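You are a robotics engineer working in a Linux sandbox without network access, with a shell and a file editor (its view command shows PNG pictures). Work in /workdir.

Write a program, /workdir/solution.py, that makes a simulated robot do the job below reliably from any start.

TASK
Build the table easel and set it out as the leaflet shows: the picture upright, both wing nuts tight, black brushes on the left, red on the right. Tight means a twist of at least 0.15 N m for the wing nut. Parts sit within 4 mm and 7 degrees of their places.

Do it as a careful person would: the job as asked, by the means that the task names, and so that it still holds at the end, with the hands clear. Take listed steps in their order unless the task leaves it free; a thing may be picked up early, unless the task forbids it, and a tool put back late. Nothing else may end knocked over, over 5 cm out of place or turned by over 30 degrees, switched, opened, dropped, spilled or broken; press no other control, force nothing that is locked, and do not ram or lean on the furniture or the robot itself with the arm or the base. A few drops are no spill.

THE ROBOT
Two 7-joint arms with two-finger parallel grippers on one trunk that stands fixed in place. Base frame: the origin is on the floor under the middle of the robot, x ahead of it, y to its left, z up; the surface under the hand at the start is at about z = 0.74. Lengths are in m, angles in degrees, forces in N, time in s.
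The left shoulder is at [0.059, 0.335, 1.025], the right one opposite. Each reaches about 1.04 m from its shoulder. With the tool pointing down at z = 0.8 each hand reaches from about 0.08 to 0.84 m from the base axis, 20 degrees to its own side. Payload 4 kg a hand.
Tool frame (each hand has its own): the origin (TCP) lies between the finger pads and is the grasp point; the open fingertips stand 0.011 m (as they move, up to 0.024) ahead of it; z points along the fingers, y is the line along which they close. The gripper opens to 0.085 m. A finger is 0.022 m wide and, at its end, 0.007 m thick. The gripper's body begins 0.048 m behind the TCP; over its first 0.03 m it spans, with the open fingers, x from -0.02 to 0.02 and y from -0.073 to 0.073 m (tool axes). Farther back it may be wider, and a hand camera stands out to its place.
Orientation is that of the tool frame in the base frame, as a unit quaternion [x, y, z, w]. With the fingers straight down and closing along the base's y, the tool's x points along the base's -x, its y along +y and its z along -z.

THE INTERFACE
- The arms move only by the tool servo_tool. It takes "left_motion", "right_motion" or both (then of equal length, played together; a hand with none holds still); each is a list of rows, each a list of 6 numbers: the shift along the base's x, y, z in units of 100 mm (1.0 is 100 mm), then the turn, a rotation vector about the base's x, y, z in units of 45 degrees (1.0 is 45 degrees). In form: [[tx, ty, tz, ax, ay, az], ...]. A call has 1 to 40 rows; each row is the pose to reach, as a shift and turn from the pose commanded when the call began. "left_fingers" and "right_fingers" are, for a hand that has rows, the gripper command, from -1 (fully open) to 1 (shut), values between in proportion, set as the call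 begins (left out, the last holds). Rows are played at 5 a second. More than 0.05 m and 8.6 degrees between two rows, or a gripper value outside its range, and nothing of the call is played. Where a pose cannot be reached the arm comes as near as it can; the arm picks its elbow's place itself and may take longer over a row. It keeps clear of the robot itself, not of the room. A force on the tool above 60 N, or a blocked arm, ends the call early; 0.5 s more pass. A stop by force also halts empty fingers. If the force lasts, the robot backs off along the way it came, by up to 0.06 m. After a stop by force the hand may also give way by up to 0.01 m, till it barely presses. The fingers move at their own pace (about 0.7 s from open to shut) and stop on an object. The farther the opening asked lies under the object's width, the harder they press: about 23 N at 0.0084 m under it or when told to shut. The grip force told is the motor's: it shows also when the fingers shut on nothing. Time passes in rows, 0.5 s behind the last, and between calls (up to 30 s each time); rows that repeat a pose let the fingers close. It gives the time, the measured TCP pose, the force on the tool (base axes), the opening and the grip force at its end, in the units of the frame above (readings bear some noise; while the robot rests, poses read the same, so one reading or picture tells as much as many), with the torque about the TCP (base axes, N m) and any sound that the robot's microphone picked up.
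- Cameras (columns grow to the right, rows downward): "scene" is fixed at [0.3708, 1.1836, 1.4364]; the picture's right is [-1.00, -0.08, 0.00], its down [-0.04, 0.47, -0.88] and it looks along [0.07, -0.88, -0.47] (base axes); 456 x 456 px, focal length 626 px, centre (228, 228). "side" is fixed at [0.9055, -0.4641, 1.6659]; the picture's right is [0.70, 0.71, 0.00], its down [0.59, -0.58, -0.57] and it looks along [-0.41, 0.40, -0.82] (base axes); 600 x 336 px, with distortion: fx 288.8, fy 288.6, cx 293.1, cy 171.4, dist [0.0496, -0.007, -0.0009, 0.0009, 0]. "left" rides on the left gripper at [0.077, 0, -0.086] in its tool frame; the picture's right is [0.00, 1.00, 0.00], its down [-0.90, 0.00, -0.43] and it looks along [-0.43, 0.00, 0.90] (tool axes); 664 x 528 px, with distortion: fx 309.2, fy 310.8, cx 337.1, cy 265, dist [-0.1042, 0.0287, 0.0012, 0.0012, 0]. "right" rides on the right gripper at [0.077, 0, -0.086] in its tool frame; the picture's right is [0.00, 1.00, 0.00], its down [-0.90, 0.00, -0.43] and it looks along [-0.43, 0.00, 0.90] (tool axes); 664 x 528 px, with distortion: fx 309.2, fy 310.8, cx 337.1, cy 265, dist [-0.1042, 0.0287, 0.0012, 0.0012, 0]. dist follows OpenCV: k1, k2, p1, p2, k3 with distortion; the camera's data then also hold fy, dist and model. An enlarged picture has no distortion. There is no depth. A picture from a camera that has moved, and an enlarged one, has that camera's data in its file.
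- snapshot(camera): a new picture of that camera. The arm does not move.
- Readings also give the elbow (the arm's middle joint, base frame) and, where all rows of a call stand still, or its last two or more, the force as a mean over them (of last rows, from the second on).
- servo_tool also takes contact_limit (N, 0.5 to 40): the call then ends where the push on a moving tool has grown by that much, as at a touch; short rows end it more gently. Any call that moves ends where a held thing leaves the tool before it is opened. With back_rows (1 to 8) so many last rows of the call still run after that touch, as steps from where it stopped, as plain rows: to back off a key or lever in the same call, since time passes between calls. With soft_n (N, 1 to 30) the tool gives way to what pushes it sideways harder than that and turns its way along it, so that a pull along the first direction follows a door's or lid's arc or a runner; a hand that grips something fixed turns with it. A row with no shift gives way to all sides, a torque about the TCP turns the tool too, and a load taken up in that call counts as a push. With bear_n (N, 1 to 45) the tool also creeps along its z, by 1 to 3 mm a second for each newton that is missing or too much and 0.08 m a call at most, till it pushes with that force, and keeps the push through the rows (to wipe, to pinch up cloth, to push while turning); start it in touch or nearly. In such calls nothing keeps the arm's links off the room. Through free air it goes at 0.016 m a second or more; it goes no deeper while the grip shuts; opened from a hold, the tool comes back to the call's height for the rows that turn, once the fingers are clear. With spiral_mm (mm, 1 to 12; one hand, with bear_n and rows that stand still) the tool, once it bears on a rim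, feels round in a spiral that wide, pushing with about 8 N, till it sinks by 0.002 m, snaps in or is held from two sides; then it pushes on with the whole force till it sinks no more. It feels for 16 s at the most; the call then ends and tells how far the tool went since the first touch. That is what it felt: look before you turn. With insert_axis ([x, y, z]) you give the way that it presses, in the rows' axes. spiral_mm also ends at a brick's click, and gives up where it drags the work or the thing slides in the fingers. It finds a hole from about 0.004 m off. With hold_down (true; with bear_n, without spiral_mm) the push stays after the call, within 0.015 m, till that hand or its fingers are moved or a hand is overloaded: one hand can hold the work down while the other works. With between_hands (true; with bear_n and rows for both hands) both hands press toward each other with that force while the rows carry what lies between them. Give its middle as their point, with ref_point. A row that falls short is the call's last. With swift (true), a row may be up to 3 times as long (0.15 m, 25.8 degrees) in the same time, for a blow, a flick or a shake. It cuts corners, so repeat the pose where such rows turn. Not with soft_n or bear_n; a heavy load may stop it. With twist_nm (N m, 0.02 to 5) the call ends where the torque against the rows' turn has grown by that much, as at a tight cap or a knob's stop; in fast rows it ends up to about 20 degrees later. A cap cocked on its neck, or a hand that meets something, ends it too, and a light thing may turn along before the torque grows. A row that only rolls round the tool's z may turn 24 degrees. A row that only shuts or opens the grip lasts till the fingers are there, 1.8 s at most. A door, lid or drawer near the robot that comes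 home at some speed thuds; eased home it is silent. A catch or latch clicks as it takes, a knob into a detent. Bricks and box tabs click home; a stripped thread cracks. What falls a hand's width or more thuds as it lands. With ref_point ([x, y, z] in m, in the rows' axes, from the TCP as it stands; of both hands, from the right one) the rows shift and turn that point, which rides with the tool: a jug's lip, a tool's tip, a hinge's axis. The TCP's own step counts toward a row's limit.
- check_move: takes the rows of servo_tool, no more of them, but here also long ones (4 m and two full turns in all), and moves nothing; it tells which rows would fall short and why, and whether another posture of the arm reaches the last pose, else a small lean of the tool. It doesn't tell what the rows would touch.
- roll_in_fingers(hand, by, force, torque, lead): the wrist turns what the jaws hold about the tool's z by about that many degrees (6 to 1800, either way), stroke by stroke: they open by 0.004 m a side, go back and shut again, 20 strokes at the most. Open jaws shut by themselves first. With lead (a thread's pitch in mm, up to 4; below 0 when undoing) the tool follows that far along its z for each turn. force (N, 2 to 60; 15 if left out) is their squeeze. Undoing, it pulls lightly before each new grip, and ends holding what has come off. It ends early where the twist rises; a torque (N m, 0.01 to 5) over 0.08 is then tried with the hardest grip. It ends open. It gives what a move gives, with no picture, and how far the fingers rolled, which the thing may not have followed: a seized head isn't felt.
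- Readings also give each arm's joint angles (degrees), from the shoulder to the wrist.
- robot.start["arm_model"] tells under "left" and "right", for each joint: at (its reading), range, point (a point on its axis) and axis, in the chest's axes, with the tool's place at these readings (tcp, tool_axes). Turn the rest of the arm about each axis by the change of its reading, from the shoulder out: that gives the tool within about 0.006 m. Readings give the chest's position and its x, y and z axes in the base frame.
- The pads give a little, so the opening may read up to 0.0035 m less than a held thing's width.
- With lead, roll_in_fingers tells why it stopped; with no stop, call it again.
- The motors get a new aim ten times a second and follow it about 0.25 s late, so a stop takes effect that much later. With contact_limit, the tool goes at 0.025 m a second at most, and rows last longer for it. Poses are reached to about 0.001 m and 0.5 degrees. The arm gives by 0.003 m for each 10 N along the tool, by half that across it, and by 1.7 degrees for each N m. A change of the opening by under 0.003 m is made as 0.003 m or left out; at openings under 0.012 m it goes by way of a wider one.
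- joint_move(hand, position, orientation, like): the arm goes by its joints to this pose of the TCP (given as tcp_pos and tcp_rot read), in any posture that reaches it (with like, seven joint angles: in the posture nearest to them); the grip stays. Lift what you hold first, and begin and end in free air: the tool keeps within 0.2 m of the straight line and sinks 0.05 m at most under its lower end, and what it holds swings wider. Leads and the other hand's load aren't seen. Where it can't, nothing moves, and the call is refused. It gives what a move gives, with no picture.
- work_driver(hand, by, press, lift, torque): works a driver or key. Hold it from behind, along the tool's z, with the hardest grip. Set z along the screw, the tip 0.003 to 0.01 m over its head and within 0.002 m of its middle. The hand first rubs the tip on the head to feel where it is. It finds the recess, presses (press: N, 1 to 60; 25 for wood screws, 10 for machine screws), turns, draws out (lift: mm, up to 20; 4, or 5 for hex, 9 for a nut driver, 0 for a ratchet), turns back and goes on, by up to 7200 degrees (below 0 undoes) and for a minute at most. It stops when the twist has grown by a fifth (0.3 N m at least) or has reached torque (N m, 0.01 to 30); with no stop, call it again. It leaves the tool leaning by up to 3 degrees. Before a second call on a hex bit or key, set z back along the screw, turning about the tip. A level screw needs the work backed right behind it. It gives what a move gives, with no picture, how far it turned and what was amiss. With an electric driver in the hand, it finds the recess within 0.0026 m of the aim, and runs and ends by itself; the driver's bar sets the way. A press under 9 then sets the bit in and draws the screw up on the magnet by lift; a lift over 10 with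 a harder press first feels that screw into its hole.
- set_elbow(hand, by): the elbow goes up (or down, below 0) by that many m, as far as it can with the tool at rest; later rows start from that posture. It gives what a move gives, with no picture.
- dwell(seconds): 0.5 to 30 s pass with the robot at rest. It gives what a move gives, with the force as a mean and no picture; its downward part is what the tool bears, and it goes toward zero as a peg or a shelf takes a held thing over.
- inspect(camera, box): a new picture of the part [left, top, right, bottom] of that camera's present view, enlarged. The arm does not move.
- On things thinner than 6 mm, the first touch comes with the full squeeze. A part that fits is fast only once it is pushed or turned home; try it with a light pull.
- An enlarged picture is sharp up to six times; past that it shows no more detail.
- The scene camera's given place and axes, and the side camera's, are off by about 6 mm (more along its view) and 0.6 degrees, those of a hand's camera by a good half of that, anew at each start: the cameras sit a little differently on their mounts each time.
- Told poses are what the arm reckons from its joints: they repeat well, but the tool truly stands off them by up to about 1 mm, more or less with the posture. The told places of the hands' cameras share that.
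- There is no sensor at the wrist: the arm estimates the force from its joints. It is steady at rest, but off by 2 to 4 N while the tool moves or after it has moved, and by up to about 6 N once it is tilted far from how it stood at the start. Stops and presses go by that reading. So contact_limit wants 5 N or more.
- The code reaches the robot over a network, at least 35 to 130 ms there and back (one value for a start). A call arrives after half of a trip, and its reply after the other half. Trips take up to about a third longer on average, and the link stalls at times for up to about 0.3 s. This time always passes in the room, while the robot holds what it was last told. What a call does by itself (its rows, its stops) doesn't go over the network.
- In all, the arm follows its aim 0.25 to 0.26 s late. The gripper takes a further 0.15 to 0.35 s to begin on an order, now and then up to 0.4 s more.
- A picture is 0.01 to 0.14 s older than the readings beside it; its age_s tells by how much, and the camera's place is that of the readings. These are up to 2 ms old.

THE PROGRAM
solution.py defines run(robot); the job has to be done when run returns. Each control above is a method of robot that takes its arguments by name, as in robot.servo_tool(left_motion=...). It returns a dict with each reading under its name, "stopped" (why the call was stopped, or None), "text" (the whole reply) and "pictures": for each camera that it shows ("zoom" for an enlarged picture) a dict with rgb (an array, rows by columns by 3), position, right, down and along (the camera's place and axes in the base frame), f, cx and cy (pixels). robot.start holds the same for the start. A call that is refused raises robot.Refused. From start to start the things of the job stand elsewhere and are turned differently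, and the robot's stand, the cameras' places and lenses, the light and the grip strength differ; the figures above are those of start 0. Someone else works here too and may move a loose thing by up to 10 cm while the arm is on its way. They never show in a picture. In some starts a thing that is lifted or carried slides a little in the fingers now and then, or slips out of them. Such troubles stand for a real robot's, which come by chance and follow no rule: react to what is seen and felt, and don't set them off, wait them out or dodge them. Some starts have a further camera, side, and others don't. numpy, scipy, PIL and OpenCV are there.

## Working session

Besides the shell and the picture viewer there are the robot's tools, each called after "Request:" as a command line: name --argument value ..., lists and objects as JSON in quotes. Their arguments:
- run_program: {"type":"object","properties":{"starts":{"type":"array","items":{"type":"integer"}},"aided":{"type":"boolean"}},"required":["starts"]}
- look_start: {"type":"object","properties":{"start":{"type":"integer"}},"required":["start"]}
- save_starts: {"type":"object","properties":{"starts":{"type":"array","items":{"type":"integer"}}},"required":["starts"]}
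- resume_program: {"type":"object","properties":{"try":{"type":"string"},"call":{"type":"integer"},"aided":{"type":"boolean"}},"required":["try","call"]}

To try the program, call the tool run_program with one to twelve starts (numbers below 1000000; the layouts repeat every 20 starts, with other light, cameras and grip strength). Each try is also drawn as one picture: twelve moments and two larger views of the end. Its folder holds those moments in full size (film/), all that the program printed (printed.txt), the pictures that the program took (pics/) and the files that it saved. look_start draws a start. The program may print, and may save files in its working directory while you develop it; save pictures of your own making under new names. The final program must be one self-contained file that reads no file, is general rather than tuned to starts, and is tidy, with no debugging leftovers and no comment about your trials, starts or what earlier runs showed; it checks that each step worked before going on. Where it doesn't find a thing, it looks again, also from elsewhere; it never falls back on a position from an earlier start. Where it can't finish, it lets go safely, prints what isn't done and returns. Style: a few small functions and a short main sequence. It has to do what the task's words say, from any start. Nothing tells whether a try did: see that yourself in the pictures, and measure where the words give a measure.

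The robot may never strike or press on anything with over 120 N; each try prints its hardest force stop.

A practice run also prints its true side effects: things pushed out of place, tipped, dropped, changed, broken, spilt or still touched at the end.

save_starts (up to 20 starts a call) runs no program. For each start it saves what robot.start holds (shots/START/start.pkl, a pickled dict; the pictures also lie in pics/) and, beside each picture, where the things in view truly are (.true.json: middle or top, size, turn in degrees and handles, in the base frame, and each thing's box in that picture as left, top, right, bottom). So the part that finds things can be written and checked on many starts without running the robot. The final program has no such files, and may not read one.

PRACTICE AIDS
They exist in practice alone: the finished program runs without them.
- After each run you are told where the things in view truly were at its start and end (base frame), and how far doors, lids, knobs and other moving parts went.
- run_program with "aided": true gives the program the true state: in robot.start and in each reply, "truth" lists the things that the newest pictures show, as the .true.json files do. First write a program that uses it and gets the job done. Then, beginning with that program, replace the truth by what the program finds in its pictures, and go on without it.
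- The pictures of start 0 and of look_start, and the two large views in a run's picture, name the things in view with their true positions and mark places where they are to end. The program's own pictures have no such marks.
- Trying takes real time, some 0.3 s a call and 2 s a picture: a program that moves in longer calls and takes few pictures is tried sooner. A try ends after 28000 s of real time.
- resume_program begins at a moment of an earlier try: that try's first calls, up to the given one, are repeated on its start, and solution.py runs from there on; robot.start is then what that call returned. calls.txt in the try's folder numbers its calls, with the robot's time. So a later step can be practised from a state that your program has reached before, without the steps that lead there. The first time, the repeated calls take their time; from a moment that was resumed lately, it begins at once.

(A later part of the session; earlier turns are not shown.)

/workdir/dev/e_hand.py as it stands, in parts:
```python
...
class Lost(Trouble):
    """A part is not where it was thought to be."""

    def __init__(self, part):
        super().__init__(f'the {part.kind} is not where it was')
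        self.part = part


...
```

Request:
run_program --starts '[20,21,22,23,24,25,26,27,28,29,30,31]'

```text
start 20: the program ran to its end; ended at 852 s after 523 calls; force stops 0; side effects: none; picture: runs/029_start20/film.png
truly, at the start (base frame, m): easel base middle [0.531, 0.049, 0.77], turned -86.0 degrees; easel upright middle [0.656, 0.425, 0.859], turned -89.0 degrees; ledge peg middle [0.484, -0.165, 0.761], turned -90.0 degrees; steel washer middle [0.48, -0.265, 0.756], turned -90.0 degrees; blue water pot middle [0.358, -0.309, 0.761], turned 43.0 degrees; easel upright middle [0.657, 0.305, 0.859], turned -89.0 degrees; ledge peg middle [0.484, -0.215, 0.761], turned -90.0 degrees; steel washer middle [0.48, -0.315, 0.756], turned -90.0 degrees; blue water pot middle [0.731, -0.359, 0.761], turned 106.0 degrees; easel ledge middle [0.549, 0.364, 0.757], turned -89.0 degrees; painted landscape block middle [0.604, 0.364, 0.798], turned -89.0 degrees; easel clamp bar middle [0.484, 0.363, 0.758], turned -89.0 degrees; easel head rail middle [0.421, 0.362, 0.758], turned -89.0 degrees; four well china palette middle [0.541, -0.24, 0.754], turned -90.0 degrees; black mop paintbrush middle [0.658, -0.165, 0.83], turned -90.0 degrees; black mop paintbrush middle [0.658, -0.265, 0.83], turned -90.0 degrees
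truly, at the end (base frame, m): easel base middle [0.533, 0.049, 0.77], turned -85.0 degrees; easel upright middle [0.603, 0.115, 0.875], turned -85.0 degrees; ledge peg middle [0.585, 0.113, 0.815], turned -91.0 degrees; steel washer middle [0.634, -0.003, 0.976], turned -136.0 degrees; blue water pot middle [0.358, -0.309, 0.761], turned 43.0 degrees; easel upright middle [0.612, -0.005, 0.875], turned -85.0 degrees; ledge peg middle [0.595, -0.006, 0.816], turned -91.0 degrees; steel washer middle [0.625, 0.116, 0.976], turned -138.0 degrees; blue water pot middle [0.731, -0.359, 0.761], turned 106.0 degrees; easel ledge middle [0.592, 0.054, 0.834], turned -85.0 degrees; painted landscape block middle [0.596, 0.051, 0.891], turned -85.0 degrees; easel clamp bar middle [0.615, 0.055, 0.944], turned -85.0 degrees; easel head rail middle [0.629, 0.056, 0.97], turned -85.0 degrees; four well china palette middle [0.542, -0.242, 0.754], turned -90.0 degrees; black mop paintbrush middle [0.658, -0.165, 0.83], turned -90.0 degrees; black mop paintbrush middle [0.658, -0.265, 0.83], turned -90.0 degrees
gave up at nut
[523 852s] real 1.15e+03 cpu 108

start 21: the program ran to its end; ended at 422 s after 264 calls; force stops 0; side effects: none; picture: runs/029_start21/film.png
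truly, at the start (base frame, m): easel base middle [0.499, 0.053, 0.77], turned -84.0 degrees; easel upright middle [0.585, 0.43, 0.859], turned -86.0 degrees; ledge peg middle [0.438, -0.167, 0.761], turned -91.0 degrees; steel washer middle [0.433, -0.267, 0.756], turned -91.0 degrees; blue water pot middle [0.492, -0.468, 0.761], turned 73.0 degrees; easel upright middle [0.593, 0.31, 0.859], turned -86.0 degrees; ledge peg middle [0.438, -0.217, 0.761], turned -91.0 degrees; steel washer middle [0.433, -0.317, 0.756], turned -91.0 degrees; blue water pot middle [0.687, -0.4, 0.761], turned -116.0 degrees; easel ledge middle [0.481, 0.362, 0.757], turned -86.0 degrees; painted landscape block middle [0.536, 0.366, 0.798], turned -86.0 degrees; easel clamp bar middle [0.771, 0.382, 0.747], turned 99.0 degrees; easel head rail middle [0.353, 0.353, 0.758], turned -86.0 degrees; four well china palette middle [0.495, -0.242, 0.754], turned -91.0 degrees; black mop paintbrush middle [0.612, -0.168, 0.83], turned -91.0 degrees; black mop paintbrush middle [0.611, -0.268, 0.83], turned -91.0 degrees
truly, at the end (base frame, m): easel base middle [0.511, 0.05, 0.77], turned -80.0 degrees; easel upright middle [0.574, 0.122, 0.875], turned -80.0 degrees; ledge peg middle [0.557, 0.12, 0.815], turned -86.0 degrees; steel washer middle [0.433, -0.267, 0.756], turned -91.0 degrees; blue water pot middle [0.492, -0.468, 0.761], turned 73.0 degrees; easel upright middle [0.595, 0.005, 0.875], turned -80.0 degrees; ledge peg middle [0.565, -0.001, 0.819], turned -94.0 degrees; steel washer middle [0.433, -0.317, 0.756], turned -91.0 degrees; blue water pot middle [0.687, -0.4, 0.761], turned -116.0 degrees; easel ledge middle [0.481, 0.362, 0.757], turned -86.0 degrees; painted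 landscape block middle [0.536, 0.366, 0.798], turned -86.0 degrees; easel clamp bar middle [0.771, 0.382, 0.747], turned 99.0 degrees; easel head rail middle [0.353, 0.353, 0.758], turned -86.0 degrees; four well china palette middle [0.495, -0.242, 0.754], turned -91.0 degrees; black mop paintbrush middle [0.612, -0.168, 0.83], turned -91.0 degrees; black mop paintbrush middle [0.611, -0.268, 0.83], turned -91.0 degrees
gave up at peg
[264 422s] real 602 cpu 56.8

start 22: the program ran to its end; ended at 683 s after 417 calls; force stops 0; side effects: none; picture: runs/029_start22/film.png
truly, at the start (base frame, m): easel base middle [0.61, -0.09, 0.77], turned -89.0 degrees; easel upright middle [0.695, 0.259, 0.859], turned -91.0 degrees; ledge peg middle [0.534, -0.315, 0.761], turned -90.0 degrees; steel washer middle [0.53, -0.415, 0.756], turned -90.0 degrees; blue water pot middle [0.794, -0.44, 0.761], turned 78.0 degrees; easel upright middle [0.693, 0.139, 0.859], turned -91.0 degrees; ledge peg middle [0.534, -0.365, 0.761], turned -90.0 degrees; steel washer middle [0.53, -0.465, 0.756], turned -90.0 degrees; blue water pot middle [0.412, -0.382, 0.761], turned -49.0 degrees; easel ledge middle [0.586, 0.201, 0.757], turned -91.0 degrees; painted landscape block middle [0.641, 0.2, 0.798], turned -91.0 degrees; easel clamp bar middle [0.521, 0.202, 0.758], turned -91.0 degrees; easel head rail middle [0.458, 0.203, 0.758], turned -91.0 degrees; four well china palette middle [0.591, -0.39, 0.754], turned -90.0 degrees; black mop paintbrush middle [0.708, -0.315, 0.83], turned -90.0 degrees; black mop paintbrush middle [0.708, -0.415, 0.83], turned -90.0 degrees
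truly, at the end (base frame, m): easel base middle [0.613, -0.09, 0.77], turned -89.0 degrees; easel upright middle [0.687, -0.028, 0.875], turned -89.0 degrees; ledge peg middle [0.67, -0.029, 0.816], turned -95.0 degrees; steel washer middle [0.53, -0.415, 0.756], turned -90.0 degrees; blue water pot middle [0.794, -0.44, 0.761], turned 78.0 degrees; easel upright middle [0.689, -0.149, 0.875], turned -89.0 degrees; ledge peg middle [0.671, -0.149, 0.815], turned -94.0 degrees; steel washer middle [0.53, -0.465, 0.756], turned -90.0 degrees; blue water pot middle [0.412, -0.382, 0.761], turned -49.0 degrees; easel ledge middle [0.672, -0.089, 0.834], turned -89.0 degrees; painted landscape block middle [0.676, -0.088, 0.891], turned -89.0 degrees; easel clamp bar middle [0.457, -0.086, 0.747], turned -87.0 degrees; easel head rail middle [0.458, 0.203, 0.758], turned -91.0 degrees; four well china palette middle [0.591, -0.39, 0.754], turned -90.0 degrees; black mop paintbrush middle [0.708, -0.315, 0.83], turned -90.0 degrees; black mop paintbrush middle [0.708, -0.415, 0.83], turned -90.0 degrees
gave up at clamp bar
[417 683s] real 976 cpu 99.1

start 23: the program ran to its end; ended at 1224 s after 780 calls; force stops 0; side effects: none; picture: runs/029_start23/film.png
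truly, at the start (base frame, m): easel base middle [0.477, -0.024, 0.77], turned -89.0 degrees; easel upright middle [0.556, 0.352, 0.859], turned -88.0 degrees; ledge peg middle [0.373, -0.301, 0.761], turned -85.0 degrees; steel washer middle [0.378, -0.401, 0.756], turned -85.0 degrees; blue water pot middle [0.646, -0.299, 0.761], turned 161.0 degrees; easel upright middle [0.56, 0.232, 0.859], turned -88.0 degrees; ledge peg middle [0.378, -0.351, 0.761], turned -85.0 degrees; steel washer middle [0.383, -0.451, 0.756], turned -85.0 degrees; blue water pot middle [0.279, -0.163, 0.761], turned -103.0 degrees; easel ledge middle [0.45, 0.289, 0.757], turned -88.0 degrees; painted landscape block middle [0.505, 0.291, 0.798], turned -88.0 degrees; easel clamp bar middle [0.385, 0.287, 0.758], turned -88.0 degrees; easel head rail middle [0.322, 0.285, 0.758], turned -88.0 degrees; four well china palette middle [0.437, -0.371, 0.754], turned -85.0 degrees; black mop paintbrush middle [0.547, -0.286, 0.83], turned -85.0 degrees; black mop paintbrush middle [0.556, -0.385, 0.83], turned -85.0 degrees
truly, at the end (base frame, m): easel base middle [0.478, -0.024, 0.77], turned -89.0 degrees; easel upright middle [0.554, -0.082, 0.875], turned -89.0 degrees; ledge peg middle [0.534, 0.038, 0.815], turned -89.0 degrees; steel washer middle [0.576, -0.081, 0.976], turned -91.0 degrees; blue water pot middle [0.646, -0.299, 0.761], turned 161.0 degrees; easel upright middle [0.551, 0.038, 0.875], turned -89.0 degrees; ledge peg middle [0.537, -0.083, 0.815], turned -88.0 degrees; steel washer middle [0.573, 0.039, 0.976], turned -99.0 degrees; blue water pot middle [0.279, -0.163, 0.761], turned -103.0 degrees; easel ledge middle [0.537, -0.022, 0.833], turned -89.0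 degrees; painted landscape block middle [0.54, -0.026, 0.891], turned -89.0 degrees; easel clamp bar middle [0.561, -0.022, 0.944], turned -89.0 degrees; easel head rail middle [0.573, -0.021, 0.97], turned -89.0 degrees; four well china palette middle [0.437, -0.371, 0.754], turned -85.0 degrees; black mop paintbrush middle [0.546, -0.285, 0.83], turned -85.0 degrees; black mop paintbrush middle [0.555, -0.385, 0.83], turned -85.0 degrees
gave up at nut
[780 1224s] real 1.85e+03 cpu 145

start 24: the program ran to its end; ended at 340 s after 181 calls; force stops 0; side effects: none; picture: runs/029_start24/film.png
truly, at the start (base frame, m): easel base middle [0.505, -0.09, 0.77], turned -90.0 degrees; easel upright middle [0.601, 0.254, 0.859], turned -92.0 degrees; ledge peg middle [0.43, -0.335, 0.761], turned -89.0 degrees; steel washer middle [0.428, -0.435, 0.756], turned -89.0 degrees; blue water pot middle [0.676, -0.208, 0.761], turned -85.0 degrees; easel upright middle [0.597, 0.134, 0.859], turned -92.0 degrees; ledge peg middle [0.431, -0.385, 0.761], turned -89.0 degrees; steel washer middle [0.429, -0.485, 0.756], turned -89.0 degrees; blue water pot middle [0.352, -0.19, 0.761], turned -117.0 degrees; easel ledge middle [0.491, 0.197, 0.757], turned -92.0 degrees; painted landscape block middle [0.546, 0.195, 0.798], turned -92.0 degrees; easel clamp bar middle [0.426, 0.199, 0.758], turned -92.0 degrees; easel head rail middle [0.363, 0.2, 0.758], turned -92.0 degrees; four well china palette middle [0.489, -0.409, 0.754], turned -89.0 degrees; black mop paintbrush middle [0.604, -0.332, 0.83], turned -89.0 degrees; black mop paintbrush middle [0.606, -0.432, 0.83], turned -89.0 degrees
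truly, at the end (base frame, m): easel base middle [0.505, -0.09, 0.77], turned -90.0 degrees; easel upright middle [0.366, -0.249, 0.749], turned -98.0 degrees; ledge peg middle [0.43, -0.335, 0.761], turned -89.0 degrees; steel washer middle [0.428, -0.435, 0.756], turned -89.0 degrees; blue water pot middle [0.676, -0.208, 0.761], turned -85.0 degrees; easel upright middle [0.58, -0.15, 0.875], turned -90.0 degrees; ledge peg middle [0.431, -0.385, 0.761], turned -89.0 degrees; steel washer middle [0.429, -0.485, 0.756], turned -89.0 degrees; blue water pot middle [0.352, -0.19, 0.761], turned -117.0 degrees; easel ledge middle [0.491, 0.197, 0.757], turned -92.0 degrees; painted landscape block middle [0.546, 0.195, 0.798], turned -92.0 degrees; easel clamp bar middle [0.426, 0.199, 0.758], turned -92.0 degrees; easel head rail middle [0.363, 0.2, 0.758], turned -92.0 degrees; four well china palette middle [0.489, -0.409, 0.754], turned -89.0 degrees; black mop paintbrush middle [0.604, -0.332, 0.83], turned -89.0 degrees; black mop paintbrush middle [0.606, -0.432, 0.83], turned -89.0 degrees
gave up at upright
[181 340s] real 486 cpu 84.2

start 25: the program ran to its end; ended at 475 s after 289 calls; force stops 0; side effects: none; picture: runs/029_start25/film.png
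truly, at the start (base frame, m): easel base middle [0.461, -0.004, 0.77], turned -91.0 degrees; easel upright middle [0.563, 0.368, 0.859], turned -87.0 degrees; ledge peg middle [0.384, -0.215, 0.761], turned -90.0 degrees; steel washer middle [0.38, -0.315, 0.756], turned -90.0 degrees; blue water pot middle [0.628, -0.307, 0.761], turned 36.0 degrees; easel upright middle [0.569, 0.248, 0.859], turned -87.0 degrees; ledge peg middle [0.384, -0.265, 0.761], turned -90.0 degrees; steel washer middle [0.38, -0.365, 0.756], turned -90.0 degrees; blue water pot middle [0.477, -0.543, 0.761], turned 23.0 degrees; easel ledge middle [0.458, 0.302, 0.757], turned -87.0 degrees; painted landscape block middle [0.513, 0.305, 0.798], turned -87.0 degrees; easel clamp bar middle [0.733, 0.119, 0.747], turned 57.0 degrees; easel head rail middle [0.331, 0.295, 0.758], turned -87.0 degrees; four well china palette middle [0.441, -0.29, 0.754], turned -90.0 degrees; black mop paintbrush middle [0.558, -0.215, 0.83], turned -90.0 degrees; black mop paintbrush middle [0.558, -0.315, 0.83], turned -90.0 degrees
truly, at the end (base frame, m): easel base middle [0.475, -0.011, 0.77], turned -86.0 degrees; easel upright middle [0.544, 0.054, 0.875], turned -86.0 degrees; ledge peg middle [0.527, 0.053, 0.816], turned -97.0 degrees; steel washer middle [0.38, -0.315, 0.756], turned -90.0 degrees; blue water pot middle [0.628, -0.307, 0.761], turned 36.0 degrees; easel upright middle [0.554, -0.065, 0.875], turned -86.0 degrees; ledge peg middle [0.52, -0.066, 0.819], turned -91.0 degrees; steel washer middle [0.38, -0.365, 0.756], turned -90.0 degrees; blue water pot middle [0.477, -0.543, 0.761], turned 23.0 degrees; easel ledge middle [0.458, 0.302, 0.757], turned -87.0 degrees;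 painted landscape block middle [0.513, 0.305, 0.798], turned -87.0 degrees; easel clamp bar middle [0.733, 0.119, 0.747], turned 57.0 degrees; easel head rail middle [0.331, 0.295, 0.758], turned -87.0 degrees; four well china palette middle [0.441, -0.29, 0.754], turned -90.0 degrees; black mop paintbrush middle [0.558, -0.215, 0.83], turned -90.0 degrees; black mop paintbrush middle [0.558, -0.315, 0.83], turned -90.0 degrees
gave up at peg
[289 475s] real 639 cpu 70.3

start 26: the program ran to its end; ended at 447 s after 276 calls; force stops 0; side effects: none; picture: runs/029_start26/film.png
truly, at the start (base frame, m): easel base middle [0.515, -0.038, 0.77], turned -82.0 degrees; easel upright middle [0.595, 0.343, 0.859], turned -90.0 degrees; ledge peg middle [0.434, -0.265, 0.761], turned -90.0 degrees; steel washer middle [0.43, -0.365, 0.756], turned -90.0 degrees; blue water pot middle [0.504, -0.518, 0.761], turned 138.0 degrees; easel upright middle [0.595, 0.223, 0.859], turned -90.0 degrees; ledge peg middle [0.434, -0.315, 0.761], turned -90.0 degrees; steel washer middle [0.43, -0.415, 0.756], turned -90.0 degrees; blue water pot middle [0.692, -0.444, 0.761], turned -175.0 degrees; easel ledge middle [0.487, 0.283, 0.757], turned -90.0 degrees; painted landscape block middle [0.542, 0.283, 0.798], turned -90.0 degrees; easel clamp bar middle [0.647, 0.289, 0.752], turned -95.0 degrees; easel head rail middle [0.359, 0.284, 0.758], turned -90.0 degrees; four well china palette middle [0.491, -0.34, 0.754], turned -90.0 degrees; black mop paintbrush middle [0.608, -0.265, 0.83], turned -90.0 degrees; black mop paintbrush middle [0.608, -0.365, 0.83], turned -90.0 degrees
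truly, at the end (base frame, m): easel base middle [0.529, -0.043, 0.77], turned -77.0 degrees; easel upright middle [0.588, 0.033, 0.875], turned -77.0 degrees; ledge peg middle [0.572, 0.029, 0.816], turned -89.0 degrees; steel washer middle [0.43, -0.365, 0.756], turned -90.0 degrees; blue water pot middle [0.504, -0.518, 0.761], turned 138.0 degrees; easel upright middle [0.615, -0.084, 0.875], turned -77.0 degrees; ledge peg middle [0.582, -0.09, 0.819], turned -83.0 degrees; steel washer middle [0.43, -0.415, 0.756], turned -90.0 degrees; blue water pot middle [0.692, -0.444, 0.761], turned -175.0 degrees; easel ledge middle [0.487, 0.283, 0.757], turned -90.0 degrees; painted landscape block middle [0.542, 0.283, 0.798], turned -90.0 degrees; easel clamp bar middle [0.646, 0.289, 0.752], turned -95.0 degrees; easel head rail middle [0.359, 0.284, 0.758], turned -90.0 degrees; four well china palette middle [0.491, -0.34, 0.754], turned -90.0 degrees; black mop paintbrush middle [0.608, -0.265, 0.83], turned -90.0 degrees; black mop paintbrush middle [0.608, -0.365, 0.83], turned -90.0 degrees
gave up at peg
[276 447s] real 617 cpu 68.1

start 27: the program ran to its end; ended at 532 s after 335 calls; force stops 0; side effects: none; picture: runs/029_start27/film.png
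truly, at the start (base frame, m): easel base middle [0.487, -0.046, 0.77], turned -87.0 degrees; easel upright middle [0.608, 0.313, 0.859], turned -88.0 degrees; ledge peg middle [0.437, -0.272, 0.761], turned -90.0 degrees; steel washer middle [0.433, -0.372, 0.756], turned -90.0 degrees; blue water pot middle [0.782, 0.01, 0.761], turned 91.0 degrees; easel upright middle [0.613, 0.193, 0.859], turned -88.0 degrees; ledge peg middle [0.437, -0.322, 0.761], turned -90.0 degrees; steel washer middle [0.432, -0.422, 0.756], turned -90.0 degrees; blue water pot middle [0.659, -0.116, 0.761], turned 170.0 degrees; easel ledge middle [0.503, 0.249, 0.757], turned -88.0 degrees; painted landscape block middle [0.558, 0.251, 0.798], turned -88.0 degrees; easel clamp bar middle [0.438, 0.246, 0.758], turned -88.0 degrees; easel head rail middle [0.375, 0.243, 0.758], turned -88.0 degrees; four well china palette middle [0.494, -0.348, 0.754], turned -90.0 degrees; black mop paintbrush middle [0.611, -0.274, 0.83], turned -90.0 degrees; black mop paintbrush middle [0.611, -0.374, 0.83], turned -90.0 degrees
truly, at the end (base frame, m): easel base middle [0.494, -0.049, 0.77], turned -84.0 degrees; easel upright middle [0.563, 0.018, 0.875], turned -84.0 degrees; ledge peg middle [0.478, -0.118, 0.767], turned -69.0 degrees; steel washer middle [0.433, -0.372, 0.756], turned -90.0 degrees; blue water pot middle [0.782, 0.01, 0.761], turned 91.0 degrees; easel upright middle [0.574, -0.1, 0.875], turned -84.0 degrees; ledge peg middle [0.546, 0.016, 0.816], turned -108.0 degrees; steel washer middle [0.432, -0.422, 0.756], turned -90.0 degrees; blue water pot middle [0.659, -0.116, 0.761], turned 170.0 degrees; easel ledge middle [0.503, 0.249, 0.757], turned -88.0 degrees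; painted landscape block middle [0.558, 0.251, 0.798], turned -88.0 degrees; easel clamp bar middle [0.438, 0.246, 0.758], turned -88.0 degrees; easel head rail middle [0.375, 0.243, 0.758], turned -88.0 degrees; four well china palette middle [0.494, -0.348, 0.754], turned -90.0 degrees; black mop paintbrush middle [0.611, -0.274, 0.83], turned -90.0 degrees; black mop paintbrush middle [0.611, -0.374, 0.83], turned -90.0 degrees
gave up at peg
[335 532s] real 808 cpu 99.2

start 28: the program ran to its end; ended at 1905 s after 1056 calls; force stops 0; side effects: none; picture: runs/029_start28/film.png
truly, at the start (base frame, m): easel base middle [0.464, 0.117, 0.77], turned -96.0 degrees; easel upright middle [0.537, 0.486, 0.859], turned -90.0 degrees; ledge peg middle [0.384, -0.115, 0.761], turned -90.0 degrees; steel washer middle [0.38, -0.215, 0.756], turned -90.0 degrees; blue water pot middle [0.282, -0.007, 0.761], turned -87.0 degrees; easel upright middle [0.537, 0.366, 0.859], turned -90.0 degrees; ledge peg middle [0.384, -0.165, 0.761], turned -90.0 degrees; steel washer middle [0.38, -0.265, 0.756], turned -90.0 degrees; blue water pot middle [0.301, -0.386, 0.761], turned 60.0 degrees; easel ledge middle [0.429, 0.425, 0.757], turned -90.0 degrees; painted landscape block middle [0.484, 0.426, 0.798], turned -90.0 degrees; easel clamp bar middle [0.364, 0.425, 0.758], turned -90.0 degrees; easel head rail middle [0.301, 0.425, 0.758], turned -90.0 degrees; four well china palette middle [0.441, -0.19, 0.754], turned -90.0 degrees; black mop paintbrush middle [0.558, -0.115, 0.83], turned -90.0 degrees; black mop paintbrush middle [0.558, -0.215, 0.83], turned -90.0 degrees
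truly, at the end (base frame, m): easel base middle [0.465, 0.117, 0.77], turned -96.0 degrees; easel upright middle [0.533, 0.05, 0.875], turned -96.0 degrees; ledge peg middle [0.516, 0.052, 0.815], turned 128.0 degrees; steel washer middle [0.556, 0.048, 0.976], turned -118.0 degrees; blue water pot middle [0.282, -0.007, 0.761], turned -87.0 degrees; easel upright middle [0.545, 0.169, 0.875], turned -96.0 degrees; ledge peg middle [0.528, 0.171, 0.815], turned -105.0 degrees; steel washer middle [0.567, 0.167, 0.976], turned -97.0 degrees; blue water pot middle [0.301, -0.386, 0.761], turned 60.0 degrees; easel ledge middle [0.524, 0.111, 0.834], turned -96.0 degrees; painted landscape block middle [0.527, 0.11, 0.891], turned -96.0 degrees; easel clamp bar middle [0.547, 0.109, 0.944], turned -95.0 degrees; easel head rail middle [0.56, 0.108, 0.97], turned -96.0 degrees; four well china palette middle [0.442, -0.188, 0.754], turned -91.0 degrees; black mop paintbrush middle [0.56, -0.114, 0.83], turned -91.0 degrees; black mop paintbrush middle [0.56, -0.214, 0.83], turned -91.0 degrees
gave up at nut
[1056 1905s] real 2.47e+03 cpu 419

start 29: the program ran to its end; ended at 2033 s after 1163 calls; force stops 0; side effects: none; picture: runs/029_start29/film.png
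truly, at the start (base frame, m): easel base middle [0.604, 0.015, 0.77], turned -95.0 degrees; easel upright middle [0.705, 0.39, 0.859], turned -89.0 degrees; ledge peg middle [0.534, -0.215, 0.761], turned -90.0 degrees; steel washer middle [0.53, -0.315, 0.756], turned -90.0 degrees; blue water pot middle [0.438, -0.079, 0.761], turned -130.0 degrees; easel upright middle [0.706, 0.27, 0.859], turned -89.0 degrees; ledge peg middle [0.534, -0.265, 0.761], turned -90.0 degrees; steel washer middle [0.53, -0.365, 0.756], turned -90.0 degrees; blue water pot middle [0.654, -0.495, 0.761], turned -88.0 degrees; easel ledge middle [0.598, 0.329, 0.757], turned -89.0 degrees; painted landscape block middle [0.653, 0.329, 0.798], turned -89.0 degrees; easel clamp bar middle [0.533, 0.328, 0.758], turned -89.0 degrees; easel head rail middle [0.47, 0.327, 0.758], turned -89.0 degrees; four well china palette middle [0.591, -0.29, 0.754], turned -90.0 degrees; black mop paintbrush middle [0.708, -0.215, 0.83], turned -90.0 degrees; black mop paintbrush middle [0.708, -0.315, 0.83], turned -90.0 degrees
truly, at the end (base frame, m): easel base middle [0.607, 0.015, 0.77], turned -96.0 degrees; easel upright middle [0.688, 0.066, 0.875], turned -97.0 degrees; steel washer middle [0.71, 0.064, 0.976], turned -126.0 degrees; blue water pot middle [0.438, -0.079, 0.761], turned -130.0 degrees; easel upright middle [0.674, -0.053, 0.875], turned -96.0 degrees; ledge peg middle [0.577, -0.04, 0.768], turned -99.0 degrees; blue water pot middle [0.654, -0.495, 0.761], turned -88.0 degrees; easel ledge middle [0.664, 0.008, 0.829], turned -97.0 degrees; painted landscape block middle [0.668, 0.006, 0.886], turned -97.0 degrees; easel clamp bar middle [0.688, 0.006, 0.94], turned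 -98.0 degrees; easel head rail middle [0.702, 0.004, 0.97], turned -96.0 degrees; four well china palette middle [0.591, -0.292, 0.754], turned -89.0 degrees; black mop paintbrush middle [0.706, -0.215, 0.83], turned -89.0 degrees; black mop paintbrush middle [0.707, -0.315, 0.83], turned -89.0 degrees; red sable paintbrush middle [0.707, -0.265, 0.826], turned -89.0 degrees; red sable paintbrush middle [0.708, -0.365, 0.826], turned -89.0 degrees
gave up at nut
[1163 2033s] real 2.97e+03 cpu 340

start 30: the program ran to its end; ended at 2155 s after 1265 calls; force stops 0; side effects: te nut0 is still touched; picture: runs/029_start30/film.png
truly, at the start (base frame, m): easel base middle [0.531, 0.027, 0.77], turned -89.0 degrees; easel upright middle [0.631, 0.402, 0.859], turned -85.0 degrees; ledge peg middle [0.483, -0.203, 0.761], turned -90.0 degrees; steel washer middle [0.479, -0.303, 0.756], turned -90.0 degrees; blue water pot middle [0.377, -0.097, 0.761], turned -141.0 degrees; easel upright middle [0.641, 0.282, 0.859], turned -85.0 degrees; ledge peg middle [0.483, -0.253, 0.761], turned -90.0 degrees; steel washer middle [0.479, -0.353, 0.756], turned -90.0 degrees; blue water pot middle [0.744, -0.298, 0.761], turned 77.0 degrees; easel ledge middle [0.528, 0.333, 0.757], turned -85.0 degrees; painted landscape block middle [0.583, 0.338, 0.798], turned -85.0 degrees; easel clamp bar middle [0.464, 0.328, 0.758], turned -85.0 degrees; easel head rail middle [0.401, 0.323, 0.758], turned -85.0 degrees; four well china palette middle [0.54, -0.278, 0.754], turned -90.0 degrees; black mop paintbrush middle [0.657, -0.204, 0.83], turned -90.0 degrees; black mop paintbrush middle [0.657, -0.304, 0.83], turned -90.0 degrees
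truly, at the end (base frame, m): easel base middle [0.542, 0.029, 0.77], turned -91.0 degrees; easel upright middle [0.618, 0.088, 0.875], turned -91.0 degrees; ledge peg middle [0.601, 0.088, 0.815], turned -97.0 degrees; steel washer middle [0.64, 0.089, 0.976], turned -100.0 degrees; blue water pot middle [0.377, -0.097, 0.761], turned -141.0 degrees; easel upright middle [0.616, -0.032, 0.875], turned -91.0 degrees; ledge peg middle [0.599, -0.032, 0.815], turned -97.0 degrees; steel washer middle [0.638, -0.032, 0.976], turned -113.0 degrees; blue water pot middle [0.744, -0.298, 0.761], turned 77.0 degrees; easel ledge middle [0.601, 0.028, 0.833], turned -91.0 degrees; painted landscape block middle [0.605, 0.027, 0.891], turned -91.0 degrees; easel clamp bar middle [0.625, 0.028, 0.944], turned -91.0 degrees; easel head rail middle [0.638, 0.028, 0.97], turned -91.0 degrees; four well china palette middle [0.54, -0.278, 0.754], turned -90.0 degrees; black mop paintbrush middle [0.658, -0.204, 0.83], turned -90.0 degrees; black mop paintbrush middle [0.657, -0.304, 0.83], turned -90.0 degrees
gave up at nut
[1265 2155s] EXC 986, in drive < 1070, in travel_to_easiest < 1100, in rise_to < 1106, in park < 2333, in body < 2322, in dev_run <run_path>.Trouble: the arm fell short
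[1265 2155s] real 3.92e+03 cpu 265

start 31: the program ran to its end; ended at 2240 s after 1076 calls; force stops 0; side effects: none; picture: runs/029_start31/film.png
truly, at the start (base frame, m): easel base middle [0.489, -0.042, 0.77], turned -86.0 degrees; easel upright middle [0.597, 0.347, 0.859], turned -81.0 degrees; ledge peg middle [0.409, -0.266, 0.761], turned -90.0 degrees; steel washer middle [0.406, -0.366, 0.756], turned -90.0 degrees; blue water pot middle [0.666, -0.124, 0.761], turned -69.0 degrees; easel upright middle [0.615, 0.229, 0.859], turned -81.0 degrees; ledge peg middle [0.41, -0.316, 0.761], turned -90.0 degrees; steel washer middle [0.406, -0.416, 0.756], turned -90.0 degrees; blue water pot middle [0.723, -0.428, 0.761], turned 20.0 degrees; easel ledge middle [0.5, 0.272, 0.757], turned -81.0 degrees; painted landscape block middle [0.554, 0.28, 0.798], turned -81.0 degrees; easel clamp bar middle [0.436, 0.262, 0.758], turned -81.0 degrees; easel head rail middle [0.373, 0.252, 0.758], turned -81.0 degrees; four well china palette middle [0.467, -0.34, 0.754], turned -90.0 degrees; black mop paintbrush middle [0.583, -0.265, 0.83], turned -90.0 degrees; black mop paintbrush middle [0.584, -0.365, 0.83], turned -90.0 degrees
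truly, at the end (base frame, m): easel base middle [0.49, -0.043, 0.77], turned -85.0 degrees; easel upright middle [0.56, 0.023, 0.875], turned -85.0 degrees; ledge peg middle [0.543, 0.021, 0.815], turned -102.0 degrees; steel washer middle [0.592, -0.095, 0.976], turned -116.0 degrees; blue water pot middle [0.666, -0.124, 0.761], turned -69.0 degrees; easel upright middle [0.57, -0.096, 0.875], turned -85.0 degrees; ledge peg middle [0.553, -0.097, 0.815], turned -86.0 degrees; steel washer middle [0.582, 0.024, 0.976], turned -78.0 degrees; blue water pot middle [0.723, -0.428, 0.761], turned 20.0 degrees; easel ledge middle [0.549, -0.038, 0.833], turned -85.0 degrees; painted landscape block middle [0.553, -0.037, 0.891], turned -85.0 degrees; easel clamp bar middle [0.573, -0.036, 0.944], turned -85.0 degrees; easel head rail middle [0.586, -0.035, 0.97], turned -86.0 degrees; four well china palette middle [0.427, -0.048, 0.768], turned -85.0 degrees; black mop paintbrush middle [0.584, -0.265, 0.83], turned -90.0 degrees; black mop paintbrush middle [0.584, -0.365, 0.83], turned -90.0 degrees
gave up at pot
[1076 2240s] real 3.84e+03 cpu 1.37e+03
```

```bash
cd /workdir; for s in 20 21 22 23 24 25 26 27 28 29 30 31; do echo "== $s: $(grep -h 'TROUBLE' runs/029_start$s/log.txt | sed 's/^\[\([0-9]*\) [0-9]*s\] TROUBLE /\1 /' | awk '{k=$0; sub(/^[0-9]+ /,"",k); if(k!=p){printf "%s; ", $0}; p=k}' | sed 's/is not where it was/LOST/g; s/no way to move the [a-z ]* is within reach/NOWAY/g' | cut -c1-330)"; done
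```

```text
== 20: 238 ledge the ledge LOST; 435 nut the nut LOST; 
== 21: 255 peg the peg LOST; 263 peg NOWAY; 
== 22: 317 ledge the ledge did not go home; 390 clamp bar the clamp bar stuck on its way; 409 clamp bar the clamp bar could not be lined up; 416 clamp bar NOWAY; 
== 23: 275 ledge the ledge could not be lined up; 320 picture the picture stuck on its way; 364 picture the picture could not be lined up; 779 nut NOWAY; 
== 24: 85 upright the upright did not go home; 122 upright the upright stuck on its way; 159 upright the upright LOST; 180 upright NOWAY; 
== 25: 241 peg the peg LOST; 288 peg NOWAY; 
== 26: 232 peg the peg LOST; 275 peg NOWAY; 
== 27: 113 upright the upright could not be lined up; 145 peg there is no room to hold the base; 320 peg the peg LOST; 334 peg NOWAY; 
== 28: 156 peg the peg LOST; 295 peg there is no room to hold the base; 485 head rail the head rail did not go home; 583 nut the nut LOST; 1023 nut the arm cannot reach there; 1026 nut the nut LOST; 1055 nut NOWAY; 
== 29: 255 ledge the ledge LOST; 354 head rail the head rail could not be lined up; 559 head rail the head rail did not go home; 702 nut the nut LOST; 1162 nut NOWAY; 
== 30: 457 nut the fingers met something on the way to the nut; 630 nut the nut LOST; 674 nut the arm cannot reach there; 773 nut the nut did not catch its thread; 795 nut the nut could not be lined up; 1023 nut the nut did not enter its seat; 1130 nut the nut did not catch its thread; 1264 nut the nut could not be lined up; 
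== 31: 128 peg there is no room to hold the base; 302 ledge the ledge stuck on its way; 429 washer the washer LOST; 893 pot the pot LOST; 1036 pot there is no clear way for the arm; 
```

```bash
cd /workdir; for s in 21 25 26 27 29; do echo "== $s"; grep -h "shove\|seated peg\| hold " runs/029_start$s/log.txt | head -11 | cut -c1-105; done
```

```text
== 21
[158 278s] hold 2.57 <-62.0 118.3 44.7|-0.0 178.5 -23.5> [-6.4  3.2 38.4] <-1.0 0.4 1.7|0.1 -0.1 0.2>
[171 290s] shove -0.555 7.6 [-0.32  0.84 -1.06] [-0.08  0.43 -0.16]
[192 314s] shove 0.233 28.2 [-0.48  0.63 -1.87] [-1.55  3.96 -5.12]
[197 321s] seated peg <-0.0 0.2 -0.1|0.0 0.1 -0.0> 1
[214 351s] hold 2.05 <-15.0 92.1 43.6|0.0 179.8 -7.9> [-5.7  4.  37.3] <-1.1 -0.8 0.2|0.0 0.2 -0.0>
[228 365s] shove -4.1 7.75 [-0.81  2.06 -2.68] [-0.63  0.2  -2.73]
[246 386s] shove -0.536 13.6 [ 0.33 -0.82  1.11] [ 0.65 -0.01  2.94]
[251 392s] seated peg <0.0 0.0 0.0|-0.0 0.0 -0.0> 0
[255 402s] seated peg <-2.1 -1.4 -0.2|-0.0 -1.3 -1.0> 0.3
[258 405s] seated peg <-1.3 -0.6 -1.7|0.0 -0.3 -1.0> 0.375
== 25
[143 253s] hold 2.74 <-62.0 122.3 45.1|113.4 113.4 -25.1> [-3.2  5.5 36.9] <-0.3 0.6 -0.5|-0.2 -0.1 0.3>
[157 266s] shove -0.298 12.9 [-0.25  0.63 -1.26] [0.07 2.56 0.19]
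[176 289s] shove 0.125 18.8 [ 0.04 -0.01  0.21] [-0.05 -0.67 -0.21]
[181 295s] seated peg <-0.0 0.0 0.0|-0.0 0.0 -0.0> 0
[185 304s] seated peg <0.3 -0.8 -0.0|0.0 1.0 0.9> 0.897
[202 334s] hold 2.73 <45.0 134.3 79.9|119.3 119.3 -15.7> [-10.4   5.3  37.5] <-0.2 1.1 0.2|-0.3 -0.1 0.1>
[215 346s] shove -0.852 11.9 [-0.34  0.19 -1.59] [0.03 1.12 0.05]
[232 366s] shove -2.07 8.51 [0.06 0.65 0.21] [0.19 2.76 0.62]
[237 371s] seated peg <0.0 0.0 0.0|-0.0 0.0 0.0> 0
[241 380s] seated peg <-1.8 1.1 -1.3|0.0 -0.2 1.1> 0.375
[244 383s] seated peg <-0.2 1.3 -1.0|0.0 -0.2 1.5> 0.275
== 26
[137 240s] hold 2.81 <-62.0 122.3 45.1|-0.0 175.7 -39.0> [-5.2  6.4 33.3] <-0.7 0.2 2.0|0.6 -0.2 0.5>
[154 255s] shove -0.0245 9.74 [-0.25  0.49 -0.78] [ 0.19 -1.75 -0.28]
[171 276s] shove -0.488 12.5 [ 0.15 -0.11  0.62] [ 0.72 -0.63  2.82]
[176 282s] seated peg <0.1 0.3 0.1|-0.0 -0.0 0.0> 0.857
[193 313s] hold 3.09 <45.0 134.3 79.9|0.0 178.5 -23.5> [-8.2  6.7 36.8] <-1.1 0.1 1.5|0.0 -0.6 -0.2>
[206 326s] shove -1.06 8.71 [-0.29  0.29 -1.13] [ 0.07 -0.04  0.3 ]
[223 346s] shove -2.92 8.83 [-0.39  0.87 -1.22] [0.36 0.74 2.03]
[228 351s] seated peg <0.0 -0.0 0.0|-0.0 0.0 0.0> 0
[232 360s] seated peg <-1.4 -1.8 0.1|-0.0 -0.0 -0.4> 0.45
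[235 363s] seated peg <-3.7 -0.6 -2.0|-0.0 -0.2 0.8> 0.175
== 27
[145 234s] TROUBLE peg there is no room to hold the base
[152 241s] TROUBLE peg there is no room to hold the base
[172 284s] TROUBLE peg there is no room to hold the base
[179 291s] TROUBLE peg there is no room to hold the base
[205 348s] hold 2.72 <-62.0 118.3 44.7|-0.0 178.5 -23.5> [-7.8  7.8 37.9] <-0.8 0.5 1.2|0.2 -0.1 0.1>
[218 360s] shove -0.74 6.41 [-0.18  0.12 -0.83] [0.14 1.44 1.04]
[237 383s] shove -1.23 16.6 [-0.3   0.08 -1.38] [ 1.13 -1.22  4.96]
[242 389s] seated peg <0.3 -0.3 0.5|-0.0 -0.1 -0.0> 0.875
[262 426s] hold 2.24 <-62.0 38.1 43.6|-0.0 179.8 -7.9> [-7.9  7.6 35.6] <-0.7 -1.2 0.4|-0.0 -0.2 0.1>
[277 440s] shove 8.87 17.2 [ 0.19 -0.35  0.79] [-0.12  0.44 -0.45]
[285 450s] shove 8.27 15.6 [0.07 0.03 0.36] [-0.2   0.64 -0.79]
== 29
[126 228s] hold 2.92 <-62.0 122.3 45.1|155.0 -0.0 -0.0> [-10.7   6.   35. ] <0.5 -0.0 2.2|-0.3 0.6 0.3>
[140 244s] shove -1.74 8.97 [-0.19  0.68 -1.08] [ 0.19 -0.43  0.99]
[159 268s] shove -0.454 20.3 [ 0.17 -0.07  0.76] [ 0.59 -0.65  2.81]
[164 275s] seated peg <0.0 0.0 0.0|-0.0 -0.0 -0.0> 0
[168 284s] seated peg <0.0 -0.6 -0.2|0.0 1.6 -0.3> 1
[185 316s] hold 2.19 <-62.0 114.1 43.6|124.7 -124.7 5.4> [-11.8   3.5  37. ] <0.2 -2.6 -1.5|0.2 -0.5 -0.0
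[206 337s] shove 4.9 17.8 [-0.47  1.33 -2.74] [-0.84  1.87 -4.68]
[221 356s] shove -1.87 -1.03 [ 0.    0.28 -0.11] [-0.1   0.8  -0.82]
[226 361s] seated peg <0.5 1.6 0.4|0.0 0.0 -0.1> 0.667
```

```bash
cd /workdir; grep -h "shove" runs/029_*/log.txt | awk '{printf "%s/%s ", $4,$5}'; echo; grep -h "checkpoint hover peg" runs/029_start2[15]/log.txt
```

```text
-0.0552/9.74 0.267/16.2 -0.547/6.03 -0.526/17.4 -0.555/7.6 0.233/28.2 -4.1/7.75 -0.536/13.6 0.249/8.32 -0.918/23.6 -1.57/7.11 0.00155/7.49 -1.79/7.79 0.221/18.2 -0.275/9.5 0.193/16.1 -0.298/12.9 0.125/18.8 -0.852/11.9 -2.07/8.51 -0.0245/9.74 -0.488/12.5 -1.06/8.71 -2.92/8.83 -0.74/6.41 -1.23/16.6 8.87/17.2 8.27/15.6 6.82/16.8 -0.0384/26.3 4.78/15.9 -1.26/0.277 -1.75/12 0.221/27.2 -0.677/8.01 -0.267/12.8 -1.74/8.97 -0.454/20.3 4.9/17.8 -1.87/-1.03 -0.495/4.02 0.00204/27.7 0.0249/7.48 -1.29/13.1 -0.887/8.76 0.211/18.4 -1.13/4.36 -1.52/14.4 
[154 269s] === checkpoint hover peg
[210 342s] === checkpoint hover peg
[139 245s] === checkpoint hover peg
[198 324s] === checkpoint hover peg
```

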